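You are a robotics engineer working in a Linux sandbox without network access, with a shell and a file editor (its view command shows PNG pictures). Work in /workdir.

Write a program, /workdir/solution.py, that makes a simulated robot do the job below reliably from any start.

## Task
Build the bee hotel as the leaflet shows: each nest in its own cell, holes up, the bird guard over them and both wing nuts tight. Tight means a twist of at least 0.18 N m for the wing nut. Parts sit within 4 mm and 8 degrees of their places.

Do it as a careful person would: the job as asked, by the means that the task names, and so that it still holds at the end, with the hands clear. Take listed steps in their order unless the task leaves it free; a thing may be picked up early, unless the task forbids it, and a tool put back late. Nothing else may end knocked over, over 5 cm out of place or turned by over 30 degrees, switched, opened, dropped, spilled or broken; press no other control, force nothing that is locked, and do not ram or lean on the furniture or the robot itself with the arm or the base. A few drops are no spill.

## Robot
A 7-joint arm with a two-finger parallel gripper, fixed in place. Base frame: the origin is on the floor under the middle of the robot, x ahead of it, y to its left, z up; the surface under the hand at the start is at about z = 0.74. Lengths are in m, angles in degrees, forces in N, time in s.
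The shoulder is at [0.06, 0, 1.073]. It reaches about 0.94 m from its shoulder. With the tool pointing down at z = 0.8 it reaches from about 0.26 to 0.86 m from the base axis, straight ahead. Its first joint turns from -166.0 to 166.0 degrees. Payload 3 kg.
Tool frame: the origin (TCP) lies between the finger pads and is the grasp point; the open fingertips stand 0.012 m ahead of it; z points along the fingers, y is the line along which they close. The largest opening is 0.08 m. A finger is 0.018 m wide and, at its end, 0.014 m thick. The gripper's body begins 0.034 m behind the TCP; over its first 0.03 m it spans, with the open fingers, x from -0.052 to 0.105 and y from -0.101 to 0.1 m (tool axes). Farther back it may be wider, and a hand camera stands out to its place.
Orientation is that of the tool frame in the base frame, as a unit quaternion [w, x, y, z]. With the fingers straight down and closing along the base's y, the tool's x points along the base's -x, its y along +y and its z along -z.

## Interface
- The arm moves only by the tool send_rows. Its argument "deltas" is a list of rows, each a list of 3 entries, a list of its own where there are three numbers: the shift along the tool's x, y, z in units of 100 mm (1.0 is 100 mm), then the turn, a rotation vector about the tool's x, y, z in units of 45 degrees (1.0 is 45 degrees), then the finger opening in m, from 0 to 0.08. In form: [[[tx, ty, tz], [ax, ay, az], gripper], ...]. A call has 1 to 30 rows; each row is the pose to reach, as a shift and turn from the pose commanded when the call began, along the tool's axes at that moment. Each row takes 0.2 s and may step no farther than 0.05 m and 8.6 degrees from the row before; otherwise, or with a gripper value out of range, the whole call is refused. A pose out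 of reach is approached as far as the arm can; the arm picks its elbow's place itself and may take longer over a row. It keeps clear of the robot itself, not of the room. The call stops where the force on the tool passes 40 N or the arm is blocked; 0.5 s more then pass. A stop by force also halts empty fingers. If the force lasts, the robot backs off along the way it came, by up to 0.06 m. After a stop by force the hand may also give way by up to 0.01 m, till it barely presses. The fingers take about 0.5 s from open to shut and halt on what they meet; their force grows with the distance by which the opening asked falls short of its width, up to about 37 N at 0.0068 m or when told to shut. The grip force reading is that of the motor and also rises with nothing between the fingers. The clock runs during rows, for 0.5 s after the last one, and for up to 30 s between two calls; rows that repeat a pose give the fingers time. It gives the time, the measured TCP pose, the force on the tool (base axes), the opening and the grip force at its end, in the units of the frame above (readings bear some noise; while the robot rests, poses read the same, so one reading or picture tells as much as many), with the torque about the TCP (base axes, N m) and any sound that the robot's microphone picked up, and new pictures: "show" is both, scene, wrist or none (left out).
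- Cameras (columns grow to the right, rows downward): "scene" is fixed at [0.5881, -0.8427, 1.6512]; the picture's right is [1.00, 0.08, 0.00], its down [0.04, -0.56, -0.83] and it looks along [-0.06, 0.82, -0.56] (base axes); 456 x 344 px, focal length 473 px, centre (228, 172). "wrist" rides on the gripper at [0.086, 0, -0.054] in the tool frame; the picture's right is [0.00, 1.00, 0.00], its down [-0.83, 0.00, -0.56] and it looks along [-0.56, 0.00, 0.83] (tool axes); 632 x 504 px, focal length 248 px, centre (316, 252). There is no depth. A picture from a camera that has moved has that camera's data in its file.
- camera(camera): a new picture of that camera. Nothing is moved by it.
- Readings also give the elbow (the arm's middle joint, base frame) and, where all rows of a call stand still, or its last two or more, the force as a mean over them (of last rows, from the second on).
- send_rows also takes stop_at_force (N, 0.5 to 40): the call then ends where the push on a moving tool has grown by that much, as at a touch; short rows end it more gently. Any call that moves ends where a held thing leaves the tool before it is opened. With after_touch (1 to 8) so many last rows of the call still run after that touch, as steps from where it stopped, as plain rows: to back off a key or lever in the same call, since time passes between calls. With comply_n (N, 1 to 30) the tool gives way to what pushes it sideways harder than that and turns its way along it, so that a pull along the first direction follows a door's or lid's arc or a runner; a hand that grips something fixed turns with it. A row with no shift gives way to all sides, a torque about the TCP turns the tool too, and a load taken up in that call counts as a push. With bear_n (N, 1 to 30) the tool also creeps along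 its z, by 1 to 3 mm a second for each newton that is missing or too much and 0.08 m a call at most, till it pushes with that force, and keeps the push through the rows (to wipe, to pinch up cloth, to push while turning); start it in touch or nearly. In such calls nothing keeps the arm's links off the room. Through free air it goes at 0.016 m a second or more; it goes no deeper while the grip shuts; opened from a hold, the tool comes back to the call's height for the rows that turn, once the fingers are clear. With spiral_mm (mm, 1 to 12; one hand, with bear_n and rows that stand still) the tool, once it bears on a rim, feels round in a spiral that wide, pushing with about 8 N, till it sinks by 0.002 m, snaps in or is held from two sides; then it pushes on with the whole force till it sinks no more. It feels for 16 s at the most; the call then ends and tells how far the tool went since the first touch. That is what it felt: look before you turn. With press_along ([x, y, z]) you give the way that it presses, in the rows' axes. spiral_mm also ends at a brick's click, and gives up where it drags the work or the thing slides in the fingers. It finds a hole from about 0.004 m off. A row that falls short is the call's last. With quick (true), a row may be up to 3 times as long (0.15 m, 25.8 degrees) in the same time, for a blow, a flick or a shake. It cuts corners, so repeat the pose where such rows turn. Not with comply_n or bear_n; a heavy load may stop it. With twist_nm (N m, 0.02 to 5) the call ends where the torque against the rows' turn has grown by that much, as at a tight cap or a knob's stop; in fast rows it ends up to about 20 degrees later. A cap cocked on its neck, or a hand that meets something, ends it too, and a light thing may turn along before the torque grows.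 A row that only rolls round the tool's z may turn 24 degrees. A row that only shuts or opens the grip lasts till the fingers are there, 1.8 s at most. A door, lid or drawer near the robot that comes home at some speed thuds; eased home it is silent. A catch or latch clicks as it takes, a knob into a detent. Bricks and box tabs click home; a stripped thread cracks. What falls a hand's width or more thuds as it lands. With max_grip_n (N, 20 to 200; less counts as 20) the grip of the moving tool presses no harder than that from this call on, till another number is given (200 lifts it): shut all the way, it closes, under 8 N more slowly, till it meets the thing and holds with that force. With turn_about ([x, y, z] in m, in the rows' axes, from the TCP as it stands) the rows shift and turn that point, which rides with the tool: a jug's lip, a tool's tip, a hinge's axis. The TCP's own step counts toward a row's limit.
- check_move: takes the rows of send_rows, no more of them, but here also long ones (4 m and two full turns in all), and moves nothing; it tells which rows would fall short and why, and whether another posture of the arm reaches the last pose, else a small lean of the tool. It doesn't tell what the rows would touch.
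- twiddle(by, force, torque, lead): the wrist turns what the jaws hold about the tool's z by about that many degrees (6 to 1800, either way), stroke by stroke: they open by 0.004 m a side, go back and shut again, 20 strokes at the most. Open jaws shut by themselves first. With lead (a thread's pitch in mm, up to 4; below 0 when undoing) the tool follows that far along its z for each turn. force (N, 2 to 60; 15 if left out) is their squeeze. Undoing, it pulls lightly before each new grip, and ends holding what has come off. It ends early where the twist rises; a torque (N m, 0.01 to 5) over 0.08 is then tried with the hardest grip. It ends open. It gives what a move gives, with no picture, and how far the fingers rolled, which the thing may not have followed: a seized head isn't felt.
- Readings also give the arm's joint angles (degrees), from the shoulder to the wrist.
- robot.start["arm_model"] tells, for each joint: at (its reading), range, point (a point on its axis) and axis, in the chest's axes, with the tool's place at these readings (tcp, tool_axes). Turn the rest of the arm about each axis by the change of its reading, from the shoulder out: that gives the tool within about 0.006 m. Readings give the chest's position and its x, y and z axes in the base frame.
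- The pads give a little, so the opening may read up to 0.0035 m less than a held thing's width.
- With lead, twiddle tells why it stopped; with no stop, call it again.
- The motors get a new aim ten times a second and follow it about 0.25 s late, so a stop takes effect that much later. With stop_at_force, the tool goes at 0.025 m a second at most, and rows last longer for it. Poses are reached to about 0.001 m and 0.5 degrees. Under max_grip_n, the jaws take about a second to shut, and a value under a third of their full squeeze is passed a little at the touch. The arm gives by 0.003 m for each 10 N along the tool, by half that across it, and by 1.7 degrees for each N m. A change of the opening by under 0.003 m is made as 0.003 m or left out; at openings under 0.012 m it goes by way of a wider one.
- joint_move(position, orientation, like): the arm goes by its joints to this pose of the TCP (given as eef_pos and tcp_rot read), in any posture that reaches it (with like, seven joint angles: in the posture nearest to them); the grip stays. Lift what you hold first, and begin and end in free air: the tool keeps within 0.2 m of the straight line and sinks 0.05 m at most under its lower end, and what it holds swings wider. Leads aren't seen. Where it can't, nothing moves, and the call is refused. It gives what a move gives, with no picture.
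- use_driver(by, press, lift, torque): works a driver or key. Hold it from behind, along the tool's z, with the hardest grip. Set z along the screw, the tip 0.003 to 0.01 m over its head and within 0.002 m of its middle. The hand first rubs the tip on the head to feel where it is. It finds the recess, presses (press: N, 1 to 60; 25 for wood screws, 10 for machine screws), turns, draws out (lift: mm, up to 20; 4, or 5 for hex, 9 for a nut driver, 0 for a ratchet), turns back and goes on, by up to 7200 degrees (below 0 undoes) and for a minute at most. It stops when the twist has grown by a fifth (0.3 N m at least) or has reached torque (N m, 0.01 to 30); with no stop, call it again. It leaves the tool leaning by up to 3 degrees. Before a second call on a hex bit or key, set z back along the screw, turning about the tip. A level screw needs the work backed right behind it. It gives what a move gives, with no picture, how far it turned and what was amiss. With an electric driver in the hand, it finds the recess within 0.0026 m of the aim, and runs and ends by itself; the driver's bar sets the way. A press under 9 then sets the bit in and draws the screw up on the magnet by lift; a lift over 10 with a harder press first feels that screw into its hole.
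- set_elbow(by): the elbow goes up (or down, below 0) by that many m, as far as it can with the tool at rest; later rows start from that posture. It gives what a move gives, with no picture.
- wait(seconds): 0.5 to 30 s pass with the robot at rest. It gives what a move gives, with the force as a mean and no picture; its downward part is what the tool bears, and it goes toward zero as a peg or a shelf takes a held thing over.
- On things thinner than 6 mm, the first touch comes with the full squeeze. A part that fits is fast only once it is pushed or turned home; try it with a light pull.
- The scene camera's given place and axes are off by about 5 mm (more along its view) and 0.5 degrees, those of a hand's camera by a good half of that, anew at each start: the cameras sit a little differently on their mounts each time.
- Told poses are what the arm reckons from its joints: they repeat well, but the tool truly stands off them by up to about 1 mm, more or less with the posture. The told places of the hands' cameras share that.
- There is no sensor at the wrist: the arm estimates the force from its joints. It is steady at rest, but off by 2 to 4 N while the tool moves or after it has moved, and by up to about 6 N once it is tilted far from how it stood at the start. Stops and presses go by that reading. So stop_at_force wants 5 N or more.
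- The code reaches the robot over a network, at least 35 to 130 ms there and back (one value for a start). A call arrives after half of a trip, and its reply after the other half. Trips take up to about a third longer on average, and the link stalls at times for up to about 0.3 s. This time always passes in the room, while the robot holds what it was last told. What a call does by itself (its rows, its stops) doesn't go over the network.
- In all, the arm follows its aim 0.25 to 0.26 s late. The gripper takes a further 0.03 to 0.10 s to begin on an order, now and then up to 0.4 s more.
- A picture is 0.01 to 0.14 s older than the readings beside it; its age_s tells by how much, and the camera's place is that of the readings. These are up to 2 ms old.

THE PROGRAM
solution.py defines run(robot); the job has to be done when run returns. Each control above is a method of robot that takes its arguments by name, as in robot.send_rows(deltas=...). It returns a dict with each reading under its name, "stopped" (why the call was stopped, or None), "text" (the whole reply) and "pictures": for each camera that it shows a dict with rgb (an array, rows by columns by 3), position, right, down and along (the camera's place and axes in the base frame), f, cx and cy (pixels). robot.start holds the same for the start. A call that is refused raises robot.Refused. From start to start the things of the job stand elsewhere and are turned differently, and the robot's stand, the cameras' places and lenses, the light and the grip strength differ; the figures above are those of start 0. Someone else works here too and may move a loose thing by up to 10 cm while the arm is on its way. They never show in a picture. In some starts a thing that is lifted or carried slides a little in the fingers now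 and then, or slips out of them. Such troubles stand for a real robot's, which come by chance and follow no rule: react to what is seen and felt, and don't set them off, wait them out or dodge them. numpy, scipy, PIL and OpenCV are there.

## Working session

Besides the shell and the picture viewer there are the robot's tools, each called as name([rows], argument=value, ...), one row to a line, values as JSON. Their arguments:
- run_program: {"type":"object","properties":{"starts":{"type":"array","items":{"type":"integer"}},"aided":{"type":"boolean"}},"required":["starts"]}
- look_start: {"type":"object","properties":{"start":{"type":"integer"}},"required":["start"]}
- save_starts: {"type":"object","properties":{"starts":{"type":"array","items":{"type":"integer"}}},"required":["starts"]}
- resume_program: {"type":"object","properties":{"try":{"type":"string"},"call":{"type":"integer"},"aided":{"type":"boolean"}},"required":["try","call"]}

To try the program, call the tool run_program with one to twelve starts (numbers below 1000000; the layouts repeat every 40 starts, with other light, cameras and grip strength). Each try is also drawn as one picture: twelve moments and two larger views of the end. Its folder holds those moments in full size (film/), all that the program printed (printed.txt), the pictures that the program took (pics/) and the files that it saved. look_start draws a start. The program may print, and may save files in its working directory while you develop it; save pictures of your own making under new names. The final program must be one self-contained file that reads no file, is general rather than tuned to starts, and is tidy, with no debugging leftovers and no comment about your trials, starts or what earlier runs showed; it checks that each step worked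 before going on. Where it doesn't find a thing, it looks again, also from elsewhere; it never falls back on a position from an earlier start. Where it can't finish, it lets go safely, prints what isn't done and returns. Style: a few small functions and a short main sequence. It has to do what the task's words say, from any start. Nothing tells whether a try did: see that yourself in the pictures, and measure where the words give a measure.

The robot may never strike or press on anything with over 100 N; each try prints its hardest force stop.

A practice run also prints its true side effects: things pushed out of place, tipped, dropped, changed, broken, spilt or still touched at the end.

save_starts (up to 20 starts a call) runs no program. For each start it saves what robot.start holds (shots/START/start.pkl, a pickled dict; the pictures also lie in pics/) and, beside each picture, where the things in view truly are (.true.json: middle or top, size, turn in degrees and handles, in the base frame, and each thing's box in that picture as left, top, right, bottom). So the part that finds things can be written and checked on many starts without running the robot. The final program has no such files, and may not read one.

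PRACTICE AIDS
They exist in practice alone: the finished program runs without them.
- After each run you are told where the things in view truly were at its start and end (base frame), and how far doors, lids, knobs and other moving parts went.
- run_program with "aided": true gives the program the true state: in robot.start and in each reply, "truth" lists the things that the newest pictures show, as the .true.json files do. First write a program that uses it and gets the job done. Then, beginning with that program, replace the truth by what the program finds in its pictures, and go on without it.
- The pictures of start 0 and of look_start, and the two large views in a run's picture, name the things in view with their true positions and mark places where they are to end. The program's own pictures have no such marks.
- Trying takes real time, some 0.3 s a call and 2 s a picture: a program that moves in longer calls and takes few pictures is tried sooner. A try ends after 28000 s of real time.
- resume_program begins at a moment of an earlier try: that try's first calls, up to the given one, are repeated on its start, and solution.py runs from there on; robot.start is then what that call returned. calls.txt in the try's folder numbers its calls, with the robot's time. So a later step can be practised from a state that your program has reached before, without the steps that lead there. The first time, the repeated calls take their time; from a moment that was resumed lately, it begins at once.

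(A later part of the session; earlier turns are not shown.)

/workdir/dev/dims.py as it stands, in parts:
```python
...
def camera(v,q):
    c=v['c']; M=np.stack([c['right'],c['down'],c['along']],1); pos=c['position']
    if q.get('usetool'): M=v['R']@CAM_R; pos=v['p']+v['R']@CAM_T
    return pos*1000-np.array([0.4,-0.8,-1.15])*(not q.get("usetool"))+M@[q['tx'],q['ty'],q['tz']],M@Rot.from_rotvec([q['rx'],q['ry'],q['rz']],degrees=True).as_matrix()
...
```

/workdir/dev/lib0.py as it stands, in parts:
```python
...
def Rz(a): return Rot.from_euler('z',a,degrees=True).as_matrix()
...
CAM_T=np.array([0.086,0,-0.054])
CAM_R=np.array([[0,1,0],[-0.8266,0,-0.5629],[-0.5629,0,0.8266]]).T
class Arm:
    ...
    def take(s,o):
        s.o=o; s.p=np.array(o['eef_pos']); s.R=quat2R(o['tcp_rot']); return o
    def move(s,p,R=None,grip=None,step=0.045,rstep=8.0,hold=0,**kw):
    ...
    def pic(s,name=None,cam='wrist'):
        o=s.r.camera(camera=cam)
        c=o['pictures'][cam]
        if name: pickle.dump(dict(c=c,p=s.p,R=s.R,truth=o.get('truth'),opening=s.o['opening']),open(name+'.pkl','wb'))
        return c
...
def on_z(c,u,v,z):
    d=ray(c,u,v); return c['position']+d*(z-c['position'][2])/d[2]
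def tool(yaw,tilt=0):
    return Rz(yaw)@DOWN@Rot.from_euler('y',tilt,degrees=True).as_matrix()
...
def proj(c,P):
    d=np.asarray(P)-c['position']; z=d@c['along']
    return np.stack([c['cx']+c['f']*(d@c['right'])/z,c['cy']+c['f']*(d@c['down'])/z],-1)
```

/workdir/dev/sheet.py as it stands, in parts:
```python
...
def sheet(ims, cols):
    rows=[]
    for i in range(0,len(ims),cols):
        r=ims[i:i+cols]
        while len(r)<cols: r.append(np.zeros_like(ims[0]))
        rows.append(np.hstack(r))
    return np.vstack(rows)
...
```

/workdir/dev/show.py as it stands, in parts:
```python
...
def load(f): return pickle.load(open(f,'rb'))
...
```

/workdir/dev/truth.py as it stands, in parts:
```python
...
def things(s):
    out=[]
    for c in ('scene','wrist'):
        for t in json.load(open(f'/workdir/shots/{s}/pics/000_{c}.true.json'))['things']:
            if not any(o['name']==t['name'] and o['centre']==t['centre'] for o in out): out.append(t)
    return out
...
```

View /workdir/view/a.png

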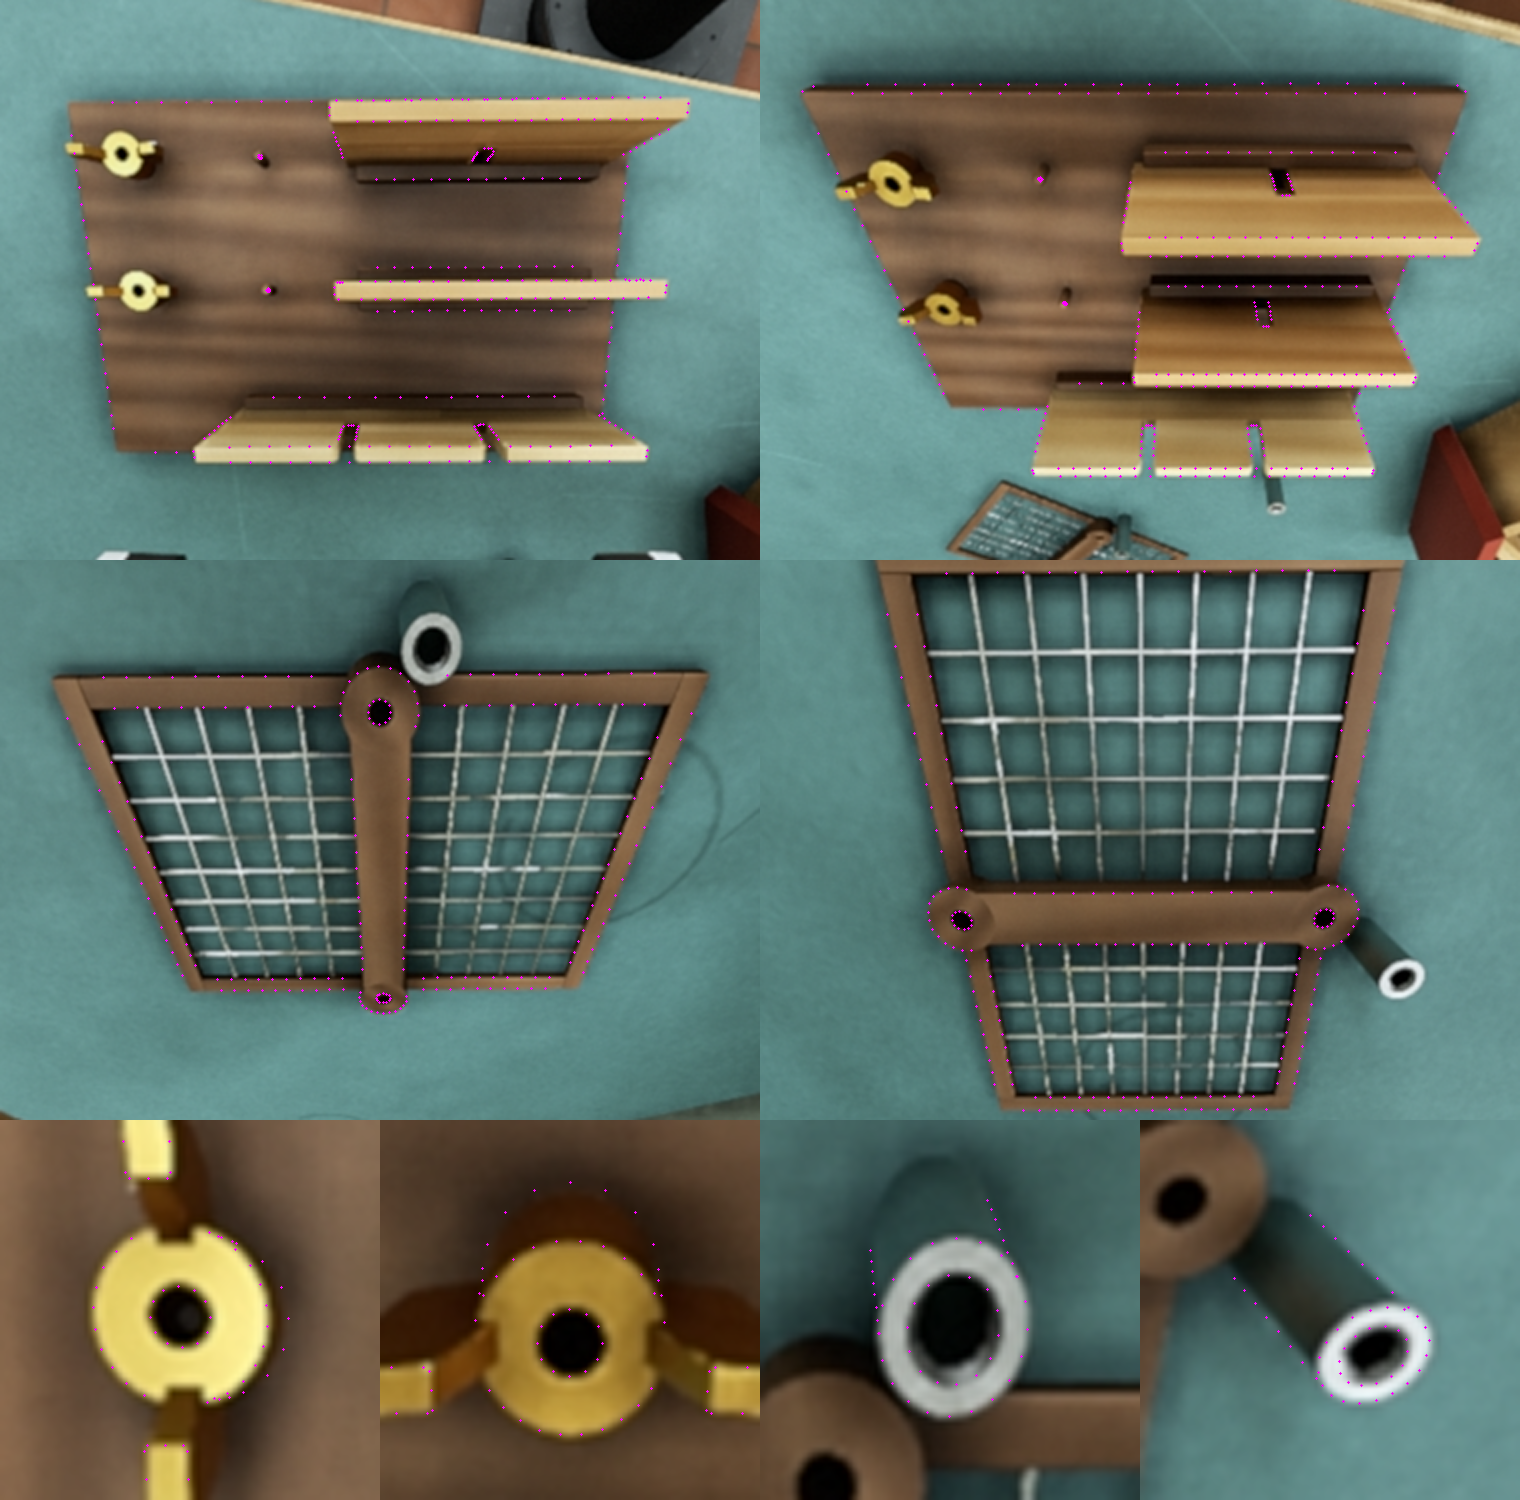

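```bash
cd /workdir; cat dev/lib0.py > solution.py; cat >> solution.py <<'EOF'
import time
def run(robot):
    A=Arm(robot)
    cp,cR=A.p.copy(),A.R.copy()
    def go(p,R,hold=0,step=0.045,**kw):
        nonlocal cp,cR
        d=cR.T@(np.array(p)-cp); rv=Rot.from_matrix(cR.T@R).as_rotvec(degrees=True)
        n=max(1,int(np.ceil(max(np.linalg.norm(d)/step,np.linalg.norm(rv)/8))))
        rows=[[list(d*10*(i+1)/n),list(rv/45*(i+1)/n),0.08] for i in range(n)]
        rows+=[rows[-1]]*hold
        A.take(robot.send_rows(deltas=rows,**kw)); cp,cR=np.array(p),R
    def rep(tag,cam=False):
        s=f"{tag} t={A.o['time_s']} err {np.round((A.p-cp)*1000,1)} {np.round(Rot.from_matrix(A.R@cR.T).as_rotvec(degrees=True),2)} F{A.o['ft_force']} T{A.o['wrist_torque']}"
        if cam:
            o=robot.camera(camera='wrist'); c=o['pictures']['wrist']; M=np.stack([c['right'],c['down'],c['along']],1)@CAM_R.T
            s+=f" cam {np.round((c['position']-M@CAM_T-cp)*1000,2)} {np.round(Rot.from_matrix(M@cR.T).as_rotvec(degrees=True),2)} keys {len(o)}"
        print(s)
    P=np.array([0.4,0.4,1.0]); R=tool(45)
    go(P,R); rep('arrive',1)
    print(list(A.o.keys()))
    for k in range(3): A.take(robot.wait(seconds=0.5)); rep('wait',1)
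    for d in ([.3,0,0],[.3,0,0],[.3,0,0],[-.5,0,0],[0,.5,0],[0,-1,0],[0,0,.5],[0,0,-1]):
        P=P+np.array(d)/1000; go(P,R); rep(f'nudge{d}')
    A.take(robot.wait(seconds=2)); rep('wait2',1)
    for k in range(6):
        P=P+[0,0,-0.005]; go(P,R,stop_at_force=6); rep('down')
    P=P+[0,0,0.03]; go(P,R); rep('up')
    P=P+[0,0,-0.03]; go(P,R,step=0.004,stop_at_force=6); rep('down30')
    P=P+[0.1,-0.1,0.05]; go(P,R,hold=3); rep('far hold')
    P=P+[-0.1,0.1,0]; go(P,R,step=0.01); rep('slow')
    for k in range(3):
        R=Rz(40)@R; go(P,R); rep('turn')
    o=robot.check_move(deltas=[[[-5,0,0],[0,0,0],0.08],[[0,0,0],[0,0,3],0.08]]); print({k:v for k,v in o.items() if k!='pictures'})
    o=robot.set_elbow(by=-0.1); print(o['text'])
    o=robot.set_elbow(by=0.3); print(o['text'])
    o=robot.send_rows(deltas=[[[0,0,0],[0,0,0],0.0]],max_grip_n=25); print(o['text'])
    o=robot.send_rows(deltas=[[[0,0,0],[0,0,0],0.03]],show='wrist'); print(o['text'],o['pictures']['wrist']['age_s'])
    t=time.process_time(); a=np.random.rand(1000,1000); [a@a for _ in range(10)]; print('cpu',time.process_time()-t)
EOF
```

```text
(no output)
```

run_program(starts=[0])

```text
start 0: the program ran to its end; ended at 43 s after 36 calls; force stops 0; side effects: none; picture: runs/006_start0/film.png
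truly, at the start (base frame, m): bee hotel case middle [0.423, 0.431, 0.814], turned -78.0 degrees; long divider middle [0.577, 0.189, 0.79], turned -35.0 degrees; short divider middle [0.519, 0.154, 0.79], turned -35.0 degrees; spacer middle [0.723, 0.294, 0.759], turned -92.0 degrees; short divider middle [0.486, 0.106, 0.79], turned -35.0 degrees; spacer middle [0.586, 0.306, 0.759], turned 119.0 degrees; pale nest block middle [0.155, 0.542, 0.785], turned 5.0 degrees; reed bundle middle [-0.007, 0.553, 0.785], turned -10.0 degrees; red nest block middle [0.082, 0.587, 0.785], turned -126.0 degrees; grey nest block middle [0.193, 0.63, 0.785], turned -100.0 degrees; brown nest block middle [0.319, 0.679, 0.785], turned 106.0 degrees; reed bundle middle [0.064, 0.754, 0.785], turned -168.0 degrees; nest log middle [0.255, 0.311, 0.785], turned 97.0 degrees; bird guard middle [0.804, 0.307, 0.748], turned -73.0 degrees; wing nut middle [0.647, 0.065, 0.772], turned -35.0 degrees; wing nut middle [0.614, 0.018, 0.772], turned -35.0 degrees
truly, at the end (base frame, m): bee hotel case middle [0.423, 0.431, 0.814], turned -78.0 degrees; long divider middle [0.577, 0.189, 0.79], turned -35.0 degrees; short divider middle [0.519, 0.154, 0.79], turned -35.0 degrees; spacer middle [0.723, 0.294, 0.759], turned -92.0 degrees; short divider middle [0.486, 0.106, 0.79], turned -35.0 degrees; spacer middle [0.586, 0.306, 0.759], turned 119.0 degrees; pale nest block middle [0.155, 0.542, 0.785], turned 5.0 degrees; reed bundle middle [-0.007, 0.553, 0.785], turned -10.0 degrees; red nest block middle [0.082, 0.587, 0.785], turned -126.0 degrees; grey nest block middle [0.193, 0.63, 0.785], turned -100.0 degrees; brown nest block middle [0.319, 0.679, 0.785], turned 106.0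 degrees; reed bundle middle [0.064, 0.754, 0.785], turned -168.0 degrees; nest log middle [0.255, 0.311, 0.785], turned 97.0 degrees; bird guard middle [0.804, 0.307, 0.748], turned -73.0 degrees; wing nut middle [0.647, 0.065, 0.772], turned -35.0 degrees; wing nut middle [0.614, 0.018, 0.772], turned -35.0 degrees
6 err [-0.  0.  0.] [-0.15  0.06  0.13] F[1.5, 0.5, 2.2] T[-0.05, 0.07, -0.04]
far hold t=24.6 err [-0.2 -0.2  0.1] [-0.15  0.06  0.18] F[0.3, -0.6, -0.1] T[-0.11, 0.01, -0.04]
slow t=28.2 err [-0.8 -0.7  0.4] [-0.26  0.02  0.18] F[1.5, -1.4, 1.1] T[0.08, 0.26, -0.03]
turn t=29.8 err [ 0.2 -0.2  0.1] [-0.25 -0.07  0.3 ] F[0.7, -1.0, 1.6] T[-0.09, -0.02, -0.05]
turn t=31.6 err [ 0.3 -0.3 -0.1] [-0.21 -0.15 -0.03] F[0.9, -1.4, 1.2] T[0.15, 0.05, -0.09]
turn t=33.5 err [-0.  -0.2 -0.1] [-0.14 -0.21 -0.06] F[1.0, -0.6, 0.8] T[-0.04, 0.09, -0.12]
{'stopped': None, 'text': 'every row is in reach', 'every row is in reach': ''}
time_s: 36.7
eef_pos: [0.4007, 0.3994, 1.0191]
tcp_rot: [0.001, 0.991, -0.131, 0.002]
ft_force: [0.2, -1.4, 1.3]
wrist_torque: [0.22, 0.12, -0.18]
opening: 0.0801
grasp_force: 0.0
joint angles: [143.8, -39.4, -85.2, 124.3, -43.7, 67.0, -84.5]
elbow: [0.2661, -0.0488, 1.3219]
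out of reach, approached as far as the arm can: row 1
chest position: [0.0, -0.0001, 1.0729]
chest axes: [[1.0, -0.0001, -0.0001], [0.0001, 1.0, 0.0], [0.0001, 0.0, 1.0]]
time_s: 38.2
eef_pos: [0.3992, 0.4002, 1.0193]
tcp_rot: [0.0, 0.992, -0.13, 0.002]
ft_force: [-0.2, -0.2, 1.1]
wrist_torque: [-0.09, -0.04, -0.04]
opening: 0.0801
grasp_force: 0.0
joint angles: [137.5, -10.0, -86.0, 127.1, -12.6, 54.2, -106.2]
elbow: [0.1521, 0.0271, 1.3849]
out of reach, approached as far as the arm can: row 1
chest position: [-0.0002, 0.0001, 1.0729]
chest axes: [[1.0, 0.0, 0.0001], [0.0, 1.0, -0.0001], [-0.0001, 0.0001, 1.0]]
time_s: 41.6
eef_pos: [0.3997, 0.3992, 1.0193]
tcp_rot: [0.001, 0.991, -0.131, 0.002]
ft_force: [-0.3, -0.5, 0.9]
mean force: [-0.23, -0.55, 0.93]
wrist_torque: [-0.11, -0.03, -0.09]
opening: 0.0
grasp_force: 29.0
joint angles: [137.4, -10.1, -86.1, 127.1, -12.7, 54.3, -106.1]
elbow: [0.1521, 0.0271, 1.3849]
joints allow a turn about the tool's z of: [230.0, -130.0]
chest position: [-0.0001, 0.0, 1.0729]
chest axes: [[1.0, 0.0, 0.0], [0.0, 1.0, 0.0], [0.0, 0.0, 1.0]]
time_s: 42.6
eef_pos: [0.3997, 0.3993, 1.0193]
tcp_rot: [0.001, 0.991, -0.131, 0.002]
ft_force: [-0.2, -0.6, 0.9]
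mean force: [-0.23, -0.56, 0.93]
wrist_torque: [-0.1, -0.04, -0.08]
opening: 0.0299
grasp_force: 0.0
joint angles: [137.4, -10.1, -86.1, 127.1, -12.7, 54.3, -106.1]
elbow: [0.1521, 0.0271, 1.3849]
joints allow a turn about the tool's z of: [230.0, -130.0]
chest position: [-0.0001, 0.0, 1.0729]
chest axes: [[1.0, 0.0, 0.0], [0.0, 1.0, 0.0], [0.0, 0.0, 1.0]] 0.117
cpu 0.35181273300000004
```

```bash
cd /workdir; cat $(ls -d runs/* | tail -1)/printed.txt | head -28
```

```text
arrive t=2.0 err [0.7 0.  0. ] [-0.15  0.06  0.28] F[0.6, -0.6, 0.1] T[-0.14, 0.19, -0.06] cam [ 1.28 -1.33 -1.01] [-0.27  0.03  0.2 ] keys 4
['stopped', 'text', 'time_s', 'eef_pos', 'tcp_rot', 'ft_force', 'wrist_torque', 'opening', 'grasp_force', 'joint angles', 'elbow', "joints allow a turn about the tool's z of", 'chest position', 'chest axes', 'pictures']
wait t=3.2 err [0.3 0.  0. ] [-0.15  0.06  0.18] F[0.3, -1.1, 0.0] T[-0.08, 0.14, -0.02] cam [ 0.97 -1.17 -0.96] [-0.26 -0.01  0.14] keys 4
wait t=4.3 err [0.3 0.  0. ] [-0.15  0.06  0.18] F[0.3, -1.1, 0.0] T[-0.1, 0.14, -0.01] cam [ 0.97 -1.17 -0.97] [-0.26 -0.    0.14] keys 4
wait t=5.5 err [0.3 0.  0. ] [-0.15  0.06  0.18] F[0.3, -1.2, 0.0] T[-0.07, 0.14, -0.01] cam [ 0.97 -1.17 -0.97] [-0.26 -0.    0.14] keys 4
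nudge[0.3, 0, 0] t=6.4 err [-0.  0.  0.] [-0.15  0.06  0.18] F[0.3, -1.1, 0.0] T[-0.08, 0.15, -0.01]
nudge[0.3, 0, 0] t=7.2 err [-0.3  0.   0. ] [-0.15  0.06  0.18] F[0.3, -1.1, 0.0] T[-0.1, 0.15, -0.02]
nudge[0.3, 0, 0] t=8.0 err [-0.6  0.   0. ] [-0.15  0.06  0.18] F[0.4, -1.1, 0.0] T[-0.09, 0.16, 0.0]
nudge[-0.5, 0, 0] t=8.8 err [-0.1  0.   0. ] [-0.15  0.06  0.18] F[0.4, -1.1, 0.0] T[-0.1, 0.16, 0.0]
nudge[0, 0.5, 0] t=9.6 err [-0.1  0.3  0. ] [-0.15  0.06  0.18] F[0.1, -0.9, 0.6] T[0.02, 0.08, 0.0]
nudge[0, -1, 0] t=10.5 err [-0.2 -0.1 -0.2] [-0.15  0.06  0.18] F[0.3, 0.0, 0.1] T[-0.04, -0.02, -0.05]
nudge[0, 0, 0.5] t=11.3 err [-0.2 -0.1  0.5] [-0.15  0.06  0.18] F[-0.5, 0.2, 1.1] T[-0.17, -0.17, -0.06]
nudge[0, 0, -1] t=12.1 err [-0.1  0.1  0.2] [-0.15  0.06  0.18] F[0.3, -0.2, 1.0] T[-0.28, -0.11, -0.07]
wait2 t=14.7 err [-0.1  0.1  0.2] [-0.15  0.06  0.18] F[0.3, -0.1, 1.0] T[-0.29, -0.1, -0.06] cam [ 0.47 -0.97 -0.87] [-0.26 -0.01  0.15] keys 4
down t=15.6 err [-0.1  0.  -0.1] [-0.15  0.06  0.18] F[-0.7, -1.2, 0.9] T[-0.02, -0.02, -0.11]
down t=16.4 err [-0.3  0.2 -0.1] [-0.15  0.06  0.18] F[0.9, -0.6, 1.8] T[-0.06, 0.13, -0.06]
down t=17.2 err [-0.1  0.4  0.3] [-0.15  0.06  0.18] F[0.7, 0.0, 2.0] T[0.03, 0.12, 0.01]
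down t=18.0 err [-0.   0.1 -0.1] [-0.15  0.06  0.18] F[0.2, -1.1, 0.8] T[0.18, 0.0, -0.11]
down t=18.8 err [0.2 0.1 0.1] [-0.15  0.06  0.18] F[1.3, 0.2, 1.2] T[-0.21, 0.08, -0.11]
down t=19.6 err [-0.   0.1  0. ] [-0.15  0.06  0.18] F[0.4, -1.7, 1.0] T[-0.07, 0.03, -0.1]
up t=20.4 err [-0.3 -0.2 -0.2] [-0.21 -0.09  0.18] F[2.0, -0.5, 0.7] T[0.08, 0.14, -0.21]
down30 t=22.6 err [-0.  0.  0.] [-0.15  0.06  0.13] F[1.5, 0.5, 2.2] T[-0.05, 0.07, -0.04]
far hold t=24.6 err [-0.2 -0.2  0.1] [-0.15  0.06  0.18] F[0.3, -0.6, -0.1] T[-0.11, 0.01, -0.04]
slow t=28.2 err [-0.8 -0.7  0.4] [-0.26  0.02  0.18] F[1.5, -1.4, 1.1] T[0.08, 0.26, -0.03]
turn t=29.8 err [ 0.2 -0.2  0.1] [-0.25 -0.07  0.3 ] F[0.7, -1.0, 1.6] T[-0.09, -0.02, -0.05]
turn t=31.6 err [ 0.3 -0.3 -0.1] [-0.21 -0.15 -0.03] F[0.9, -1.4, 1.2] T[0.15, 0.05, -0.09]
turn t=33.5 err [-0.  -0.2 -0.1] [-0.14 -0.21 -0.06] F[1.0, -0.6, 0.8] T[-0.04, 0.09, -0.12]
{'stopped': None, 'text': 'every row is in reach', 'every row is in reach': ''}
```

```bash
cd /workdir; cat > /tmp/a.py <<'EOF'
import sys; sys.path.insert(0,'dev')
from lib0 import *; from truth import things
out=[]
for s in range(40):
    T=things(s); d=pickle.load(open(f'shots/{s}/start.pkl','rb')); c=d['pictures']['scene']
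    p=on_z(c,228,172,.74); az=lambda p:np.degrees(np.arctan2(p[1],p[0]-.06)); r=lambda p:np.hypot(p[0]-.06,p[1])
    a=[az(t['centre'])-az(p) for t in T]; rr=[r(t['centre']) for t in T]
    C=[t for t in T if t['name'].startswith('bee')][0]
    out.append(f"{s}: az{az(p):.0f} r{r(p):.2f} [{min(a):.0f},{max(a):.0f}] case{az(C['centre'])-az(p):.0f} r[{min(rr):.2f},{max(rr):.2f}]")
for i in range(0,40,2): print(out[i].ljust(60),out[i+1])
EOF
python3 /tmp/a.py
cat dev/lib0.py > solution.py; cat >> solution.py <<'EOF'
def run(robot):
    A=Arm(robot); c=robot.start['pictures']['scene']
    P=c['position']+0.42*(c['along']+0.15*c['down'])
    print(P)
    a=np.degrees(np.arctan2(c['along'][1],c['along'][0]))
    A.move([0.25,0.3,1.2],tool(50))
    A.move([0.3,0.2,1.3],tool(50))
    for k,y in enumerate((a-90,a,a+90)):
        Rt=Rot.from_rotvec(c['right']*0.0).as_matrix()@tool(y)
        o=A.move(P,Rt,grip=0.04,hold=2); print(o['text'][:300])
        A.pic(f'hand{k}','scene')
    for k,y in enumerate((a-90,a,a+180)):
        Rt=Rot.from_rotvec(c['right']*-0.9).as_matrix()@tool(y)
        if k==2: A.move(P,Rot.from_rotvec(c['right']*-0.9).as_matrix()@tool(a+90))
        o=A.move(P,Rt,grip=0.04,hold=2); print(o['text'][:300])
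        A.pic(f'hand{k+3}','scene')
EOF
```

```text
0: az49 r0.65 [-48,48] case1 r[0.37,0.80]                    1: az60 r0.63 [-43,31] case-2 r[0.41,0.89]
2: az41 r0.56 [-46,45] case3 r[0.38,0.80]                    3: az54 r0.60 [-46,36] case-6 r[0.49,0.88]
4: az14 r0.60 [-54,38] case-3 r[0.43,0.89]                   5: az63 r0.57 [-52,31] case-9 r[0.45,0.78]
6: az56 r0.58 [-54,36] case1 r[0.36,0.80]                    7: az55 r0.62 [-52,45] case-9 r[0.43,0.78]
8: az43 r0.51 [-46,50] case4 r[0.39,0.76]                    9: az54 r0.51 [-42,39] case-2 r[0.41,0.73]
10: az46 r0.59 [-37,43] case2 r[0.52,0.83]                   11: az12 r0.51 [-63,44] case-8 r[0.38,0.77]
12: az55 r0.43 [-59,39] case-3 r[0.39,0.69]                  13: az63 r0.58 [-45,36] case-4 r[0.43,0.84]
14: az1 r0.47 [-52,58] case9 r[0.38,0.71]                    15: az48 r0.48 [-50,42] case-2 r[0.38,0.86]
16: az45 r0.59 [-39,45] case3 r[0.40,0.81]                   17: az45 r0.51 [-47,47] case1 r[0.38,0.75]
18: az45 r0.68 [-47,42] case1 r[0.42,0.83]                   19: az44 r0.43 [-52,55] case7 r[0.36,0.78]
20: az19 r0.53 [-61,44] case-4 r[0.35,0.77]                  21: az9 r0.46 [-61,36] case-10 r[0.30,0.76]
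22: az-29 r0.62 [-53,33] case-2 r[0.39,0.80]                 23: az65 r0.60 [-46,27] case-7 r[0.47,0.81]
24: az19 r0.42 [-63,34] case-11 r[0.32,0.77]                 25: az52 r0.51 [-52,35] case-1 r[0.40,0.80]
26: az8 r0.44 [-55,45] case3 r[0.31,0.83]                    27: az54 r0.55 [-45,40] case9 r[0.39,0.77]
28: az37 r0.57 [-31,53] case24 r[0.44,0.88]                  29: az9 r0.54 [-64,51] case1 r[0.28,0.76]
30: az28 r0.62 [-44,48] case-3 r[0.44,0.81]                  31: az54 r0.60 [-47,26] case-6 r[0.42,0.78]
32: az52 r0.56 [-53,31] case-8 r[0.39,0.83]                  33: az58 r0.61 [-46,33] case-1 r[0.38,0.79]
34: az47 r0.49 [-55,33] case-2 r[0.32,0.71]                  35: az47 r0.59 [-41,33] case8 r[0.44,0.84]
36: az58 r0.56 [-55,35] case-3 r[0.38,0.75]                  37: az56 r0.52 [-61,35] case-12 r[0.37,0.75]
38: az62 r0.61 [-52,32] case-8 r[0.46,0.83]                  39: az58 r0.45 [-54,41] case2 r[0.34,0.73]
```

run_program(starts=[33])

```text
start 33: the program ran to its end; ended at 29 s after 15 calls; force stops 0; side effects: none; picture: runs/007_start33/film.png
truly, at the start (base frame, m): bee hotel case middle [0.39, 0.512, 0.814], turned 136.0 degrees; long divider middle [0.486, 0.271, 0.79], turned -45.0 degrees; short divider middle [0.422, 0.246, 0.79], turned -45.0 degrees; spacer middle [0.395, 0.235, 0.774], turned 139.0 degrees; short divider middle [0.381, 0.205, 0.79], turned -45.0 degrees; spacer middle [0.653, 0.404, 0.762], turned -1.0 degrees; pale nest block middle [0.095, 0.635, 0.785], turned 163.0 degrees; reed bundle middle [0.269, 0.758, 0.785], turned 93.0 degrees; red nest block middle [0.121, 0.462, 0.785], turned 53.0 degrees; grey nest block middle [0.152, 0.774, 0.785], turned -127.0 degrees; brown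 nest block middle [0.178, 0.675, 0.785], turned -115.0 degrees; reed bundle middle [0.038, 0.755, 0.785], turned 93.0 degrees; nest log middle [0.296, 0.372, 0.785], turned 150.0 degrees; bird guard middle [0.683, 0.41, 0.748], turned -137.0 degrees; wing nut middle [0.533, 0.137, 0.772], turned -45.0 degrees; wing nut middle [0.492, 0.095, 0.772], turned -45.0 degrees
truly, at the end (base frame, m): long divider middle [0.486, 0.271, 0.79], turned -45.0 degrees; short divider middle [0.422, 0.246, 0.79], turned -45.0 degrees; spacer middle [0.395, 0.235, 0.774], turned 139.0 degrees; short divider middle [0.381, 0.205, 0.79], turned -45.0 degrees; spacer middle [0.653, 0.404, 0.762], turned -1.0 degrees; pale nest block middle [0.095, 0.635, 0.785], turned 163.0 degrees; red nest block middle [0.121, 0.462, 0.785], turned 53.0 degrees; grey nest block middle [0.152, 0.774, 0.785], turned -127.0 degrees; reed bundle middle [0.038, 0.755, 0.785], turned 93.0 degrees; nest log middle [0.296, 0.372, 0.785], turned 150.0 degrees; bird guard middle [0.683, 0.41, 0.748], turned -137.0 degrees; wing nut middle [0.533, 0.137, 0.772], turned -45.0 degrees; wing nut middle [0.492, 0.095, 0.772], turned -45.0 degrees
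[0.3704923 0.0407311 1.3372347]
time_s: 6.1
eef_pos: [0.3707, 0.0407, 1.3379]
tcp_rot: [-0.002, 0.01, 1.0, -0.001]
ft_force: [0.0, 0.6, 0.0]
mean force: [0.02, 0.06, -0.06]
wrist_torque: [-0.03, -0.26, -0.27]
opening: 0.04
grasp_force: 0.0
joint angles: [41.9, -41.2, -18.8, 113.3, -12.7, 106.1, 25.2]
elbow: [-0.0328, -0.12, 1.3619
time_s: 9.7
eef_pos: [0.3709, 0.0407, 1.3374]
tcp_rot: [0.001, -0.702, 0.713, -0.001]
ft_force: [-0.3, 0.7, -0.1]
mean force: [-0.33, 0.73, -0.1]
wrist_torque: [-0.05, -0.04, -0.12]
opening: 0.04
grasp_force: 0.0
joint angles: [69.8, -50.3, -29.8, 112.2, -24.5, 112.1, -49.1]
elbow: [0.03, -0.2, 1.32
time_s: 13.2
eef_pos: [0.3701, 0.0413, 1.337]
tcp_rot: [-0.001, 1.0, -0.009, 0.002]
ft_force: [0.1, 0.0, 0.3]
mean force: [0.12, -0.35, 0.07]
wrist_torque: [0.28, -0.08, -0.28]
opening: 0.04
grasp_force: 0.0
joint angles: [98.5, -65.1, -33.0, 109.7, -37.3, 124.9, -119.5]
elbow: [0.142, -0.2481, 1.26
time_s: 19.0
eef_pos: [0.3699, 0.0405, 1.3372]
tcp_rot: [-0.004, 0.011, 0.9, -0.436]
ft_force: [0.9, 1.2, -2.6]
mean force: [0.75, 1.09, -2.63]
wrist_torque: [-0.04, 0.24, -0.31]
opening: 0.04
grasp_force: 0.0
joint angles: [46.5, -29.4, -5.7, 115.5, -47.5, 124.9, 26.6]
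elbow: [0.0079, -0.0661, 1.38
time_s: 22.6
eef_pos: [0.3709, 0.041, 1.3371]
tcp_rot: [-0.313, -0.63, 0.642, -0.304]
ft_force: [2.0, 2.0, -1.8]
mean force: [1.97, 2.0, -1.89]
wrist_torque: [0.06, 0.35, -0.38]
opening: 0.04
grasp_force: 0.0
joint angles: [62.0, -30.5, -15.9, 114.4, -50.4, 130.1, -59.2]
elbow: [0.037, -0.0921, 1.38
time_s: 29.1
eef_pos: [0.3706, 0.041, 1.3371]
tcp_rot: [0.306, 0.644, 0.629, -0.309]
ft_force: [1.1, 0.6, -1.8]
mean force: [0.93, 0.46, -1.43]
wrist_torque: [0.18, 0.16, -0.14]
opening: 0.04
grasp_force: 0.0
joint angles: [124.4, -55.0, -41.1, 107.4, -60.9, 164.6, -208.7]
elbow: [0.2311, -0.1529, 1
```

```bash
cd /workdir; cat > /tmp/a.py <<'EOF'
import sys,glob; sys.path.insert(0,'dev')
from lib0 import *; from show import *
run=sorted(glob.glob('runs/*'))[-1]; ims=[]
for k in range(6):
    v=load(f'{run}/hand{k}.pkl'); c=v['c']; e=v['R'].T@(c['position']-v['p']); ax=0 if abs(e[1])>abs(e[0]) else 1
    A,Z=np.meshgrid(np.linspace(-.13,.13,520),np.linspace(-.24,.03,540)); L=np.zeros(A.shape+(3,)); L[...,ax]=A; L[...,2]=Z
    uv=(proj(c,L@v['R'].T+v['p'])-.5).astype(np.float32); im=cv2.remap(c['rgb'][:,:,::-1].copy(),uv[...,0],uv[...,1],cv2.INTER_CUBIC)
    for a in range(-120,121,20):
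        for z in range(-240,21,20): cv2.circle(im,(260+2*a,480+2*z),2 if a and z else 3,(0,0,255),-1)
    cv2.putText(im,'xy'[ax]+str(np.round(e,2)),(5,20),0,.6,(0,255,255),2); ims.append(im)
cv2.imwrite('view/a.png',sheet(ims,3))
EOF
python3 /tmp/a.py
```

```text
(no output)
```

View /workdir/view/a.png

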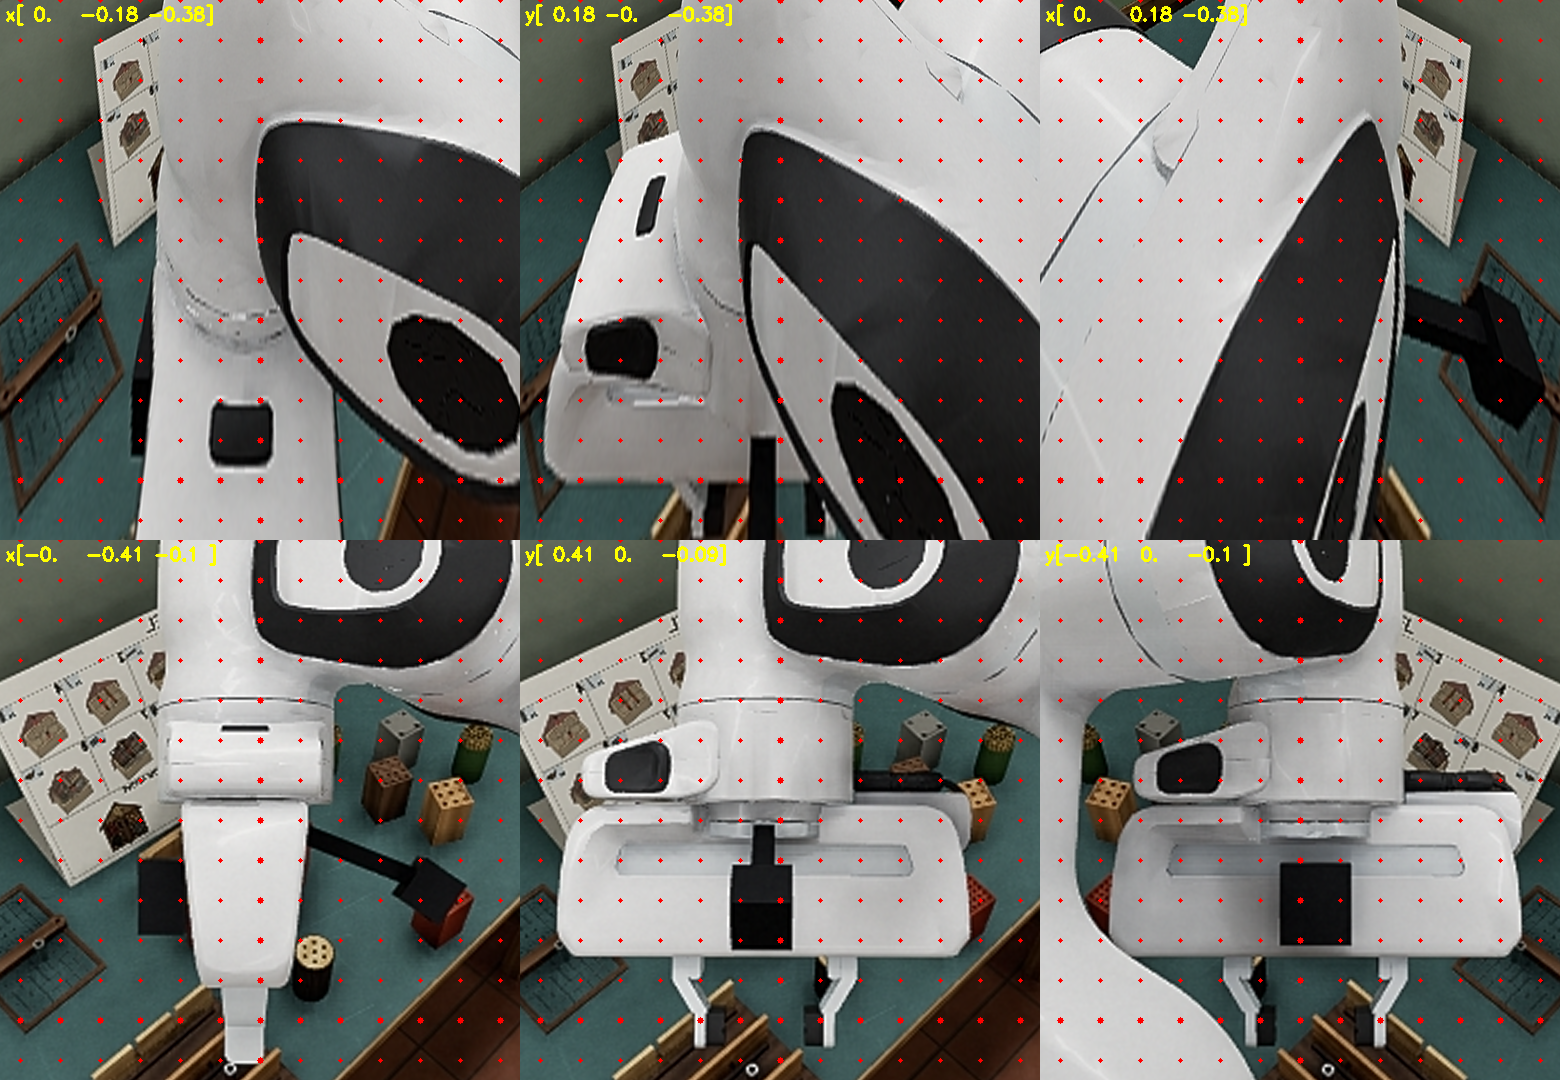

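```bash
cd /workdir; mkdir -p src data
cat > src/a_geometry.py <<'EOF'
"""Builds the bee hotel of the leaflet with a wrist camera and edge models of its parts.

Lengths are in mm and angles in degrees; poses are 4 x 4 matrices.
"""
from itertools import product

import cv2
import numpy as np
from scipy.spatial.transform import Rotation

TABLE = 740.0


# ---------------------------------------------------------------- geometry

def frame(axes=np.eye(3), origin=(0, 0, 0)):
    pose = np.eye(4)
    pose[:3, :3], pose[:3, 3] = axes, origin
    return pose


def shift(x=0.0, y=0.0, z=0.0):
    return frame(origin=(x, y, z))


def turn(x=0.0, y=0.0, z=0.0):
    return frame(cv2.Rodrigues(np.radians([x, y, z]))[0])


def nudge(six):
    return shift(*six[:3]) @ turn(*six[3:])


def inverse(pose):
    return frame(pose[:3, :3].T, -pose[:3, :3].T @ pose[:3, 3])


def apply(pose, points):
    return np.asarray(points, float) @ pose[:3, :3].T + pose[:3, 3]


def six_of(pose):
    return np.r_[pose[:3, 3], Rotation.from_matrix(pose[:3, :3]).as_rotvec(degrees=True)]


def norm(vectors):
    return np.linalg.norm(vectors, axis=-1)


def unit(vectors):
    return vectors / (norm(vectors)[..., None] + 1e-12)


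def bearing(vector):
    return np.degrees(np.arctan2(vector[1], vector[0]))


def heading(degrees):
    return np.array([np.cos(np.radians(degrees)), np.sin(np.radians(degrees)), 0.0])


def wrap(degrees, low=-180.0):
    return (degrees - low) % 360 + low


def angle_about(axis, start, end):
    return np.degrees(np.arctan2(np.cross(start, end) @ axis, start @ end))


def spot(pose):
    return pose[:3, 3]


def apart(a, b):
    """The level distance between two poses."""
    return norm(a[:2, 3] - b[:2, 3])


def standing(x, y, z, yaw):
    return shift(x, y, z) @ turn(z=yaw)


def pointing(yaw, pitch=0.0, roll=0.0):
    """The hand's axes: fingers down, the camera behind them, and raised by the pitch."""
    return turn(z=yaw) @ turn(y=180) @ turn(y=pitch) @ turn(x=roll)


EOF
cat > /tmp/arm0.py <<'EOF'
SHOULDER=np.array([60.,0,1073])
CAMERA = frame([[0, -0.8266, -0.5629], [1, 0, 0], [0, -0.5629, 0.8266]], (86, 0, -54))
def posture(hand):
    z=hand[:3,2]; knuckle=spot(hand)-207*z-SHOULDER
    out=unit(knuckle*[1,1,0]); fore=out
    for _ in range(8):
        n=unit(fore-(fore@z)*z); wrist=knuckle-88*n; span=norm(wrist)
        out=unit(wrist*[1,1,0]); rise=np.arcsin(wrist[2]/span); d=min(max(span,150),719)
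        upper=rise+np.arccos((326.6**2+d*d-392.8**2)/(2*326.6*d)); lower=rise-np.arccos((392.8**2+d*d-326.6**2)/(2*392.8*d))-np.radians(12.1)
        fore=out*np.cos(lower)+[0,0,np.sin(lower)]
    side=np.cross([0,0,1],out)
    j=[bearing(out),75.4-np.degrees(upper),0,np.degrees(upper-lower)+14.6,angle_about(fore,side,unit(np.cross(fore,z))),np.degrees(np.arccos(fore@z)),wrap(angle_about(z,-n,hand[:3,0]),-225)]
    return np.array(j),span
EOF
cat > /tmp/a.py <<'EOF'
exec(open('src/a_geometry.py').read()); exec(open('/tmp/arm0.py').read())
import pickle,re
for s in (0,1,2,22):
    d=pickle.load(open(f'shots/{s}/start.pkl','rb')); q=d['tcp_rot']
    H=frame(Rotation.from_quat(q,scalar_first=True).as_matrix(),np.array(d['eef_pos'])*1000); print(np.round(posture(H)[0]),d['joint angles'])
for p,y,t,j in (([483,444,930],12,20,[51.8, 30.1, -9.8, 95.5, 15.4, 73.0, 23.8]),([410,491,930],102,20,[61.4, 26.7, -3.5, 101.1, -13.2, 67.6, -37.2]),([363,418,930],192,20,[50.1, 3.7, 4.1, 141.4, -34.9, 24.0, -107.2])):
    print(np.round(posture(shift(*p)@pointing(y,t))[0]),j)
EOF
python3 /tmp/a.py
```

```text
[ 72. -14.   0. 135.   0.  59.  72.] [68.7, -14.2, 3.5, 135.2, 1.0, 59.0, 71.6]
[ 98.  -2.   0. 130.   0.  52.  98.] [80.7, -2.2, 17.1, 129.8, 0.8, 52.3, 97.3]
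[ 21. -34.   0. 149.   0.  65.  21.] [19.5, -34.5, 1.3, 149.4, 0.9, 65.0, 20.2]
[ 10. -26.   0. 153.   0.  53.  10.] [9.0, -26.0, 0.5, 152.6, 0.3, 53.5, 9.4]
[43. 30.  0. 96. 11. 72. 27.] [51.8, 30.1, -9.8, 95.5, 15.4, 73.0, 23.8]
[ 58.  27.   0. 101. -15.  68. -36.] [61.4, 26.7, -3.5, 101.1, -13.2, 67.6, -37.2]
[  54.    4.    0.  141.  -35.   24. -107.] [50.1, 3.7, 4.1, 141.4, -34.9, 24.0, -107.2]
```

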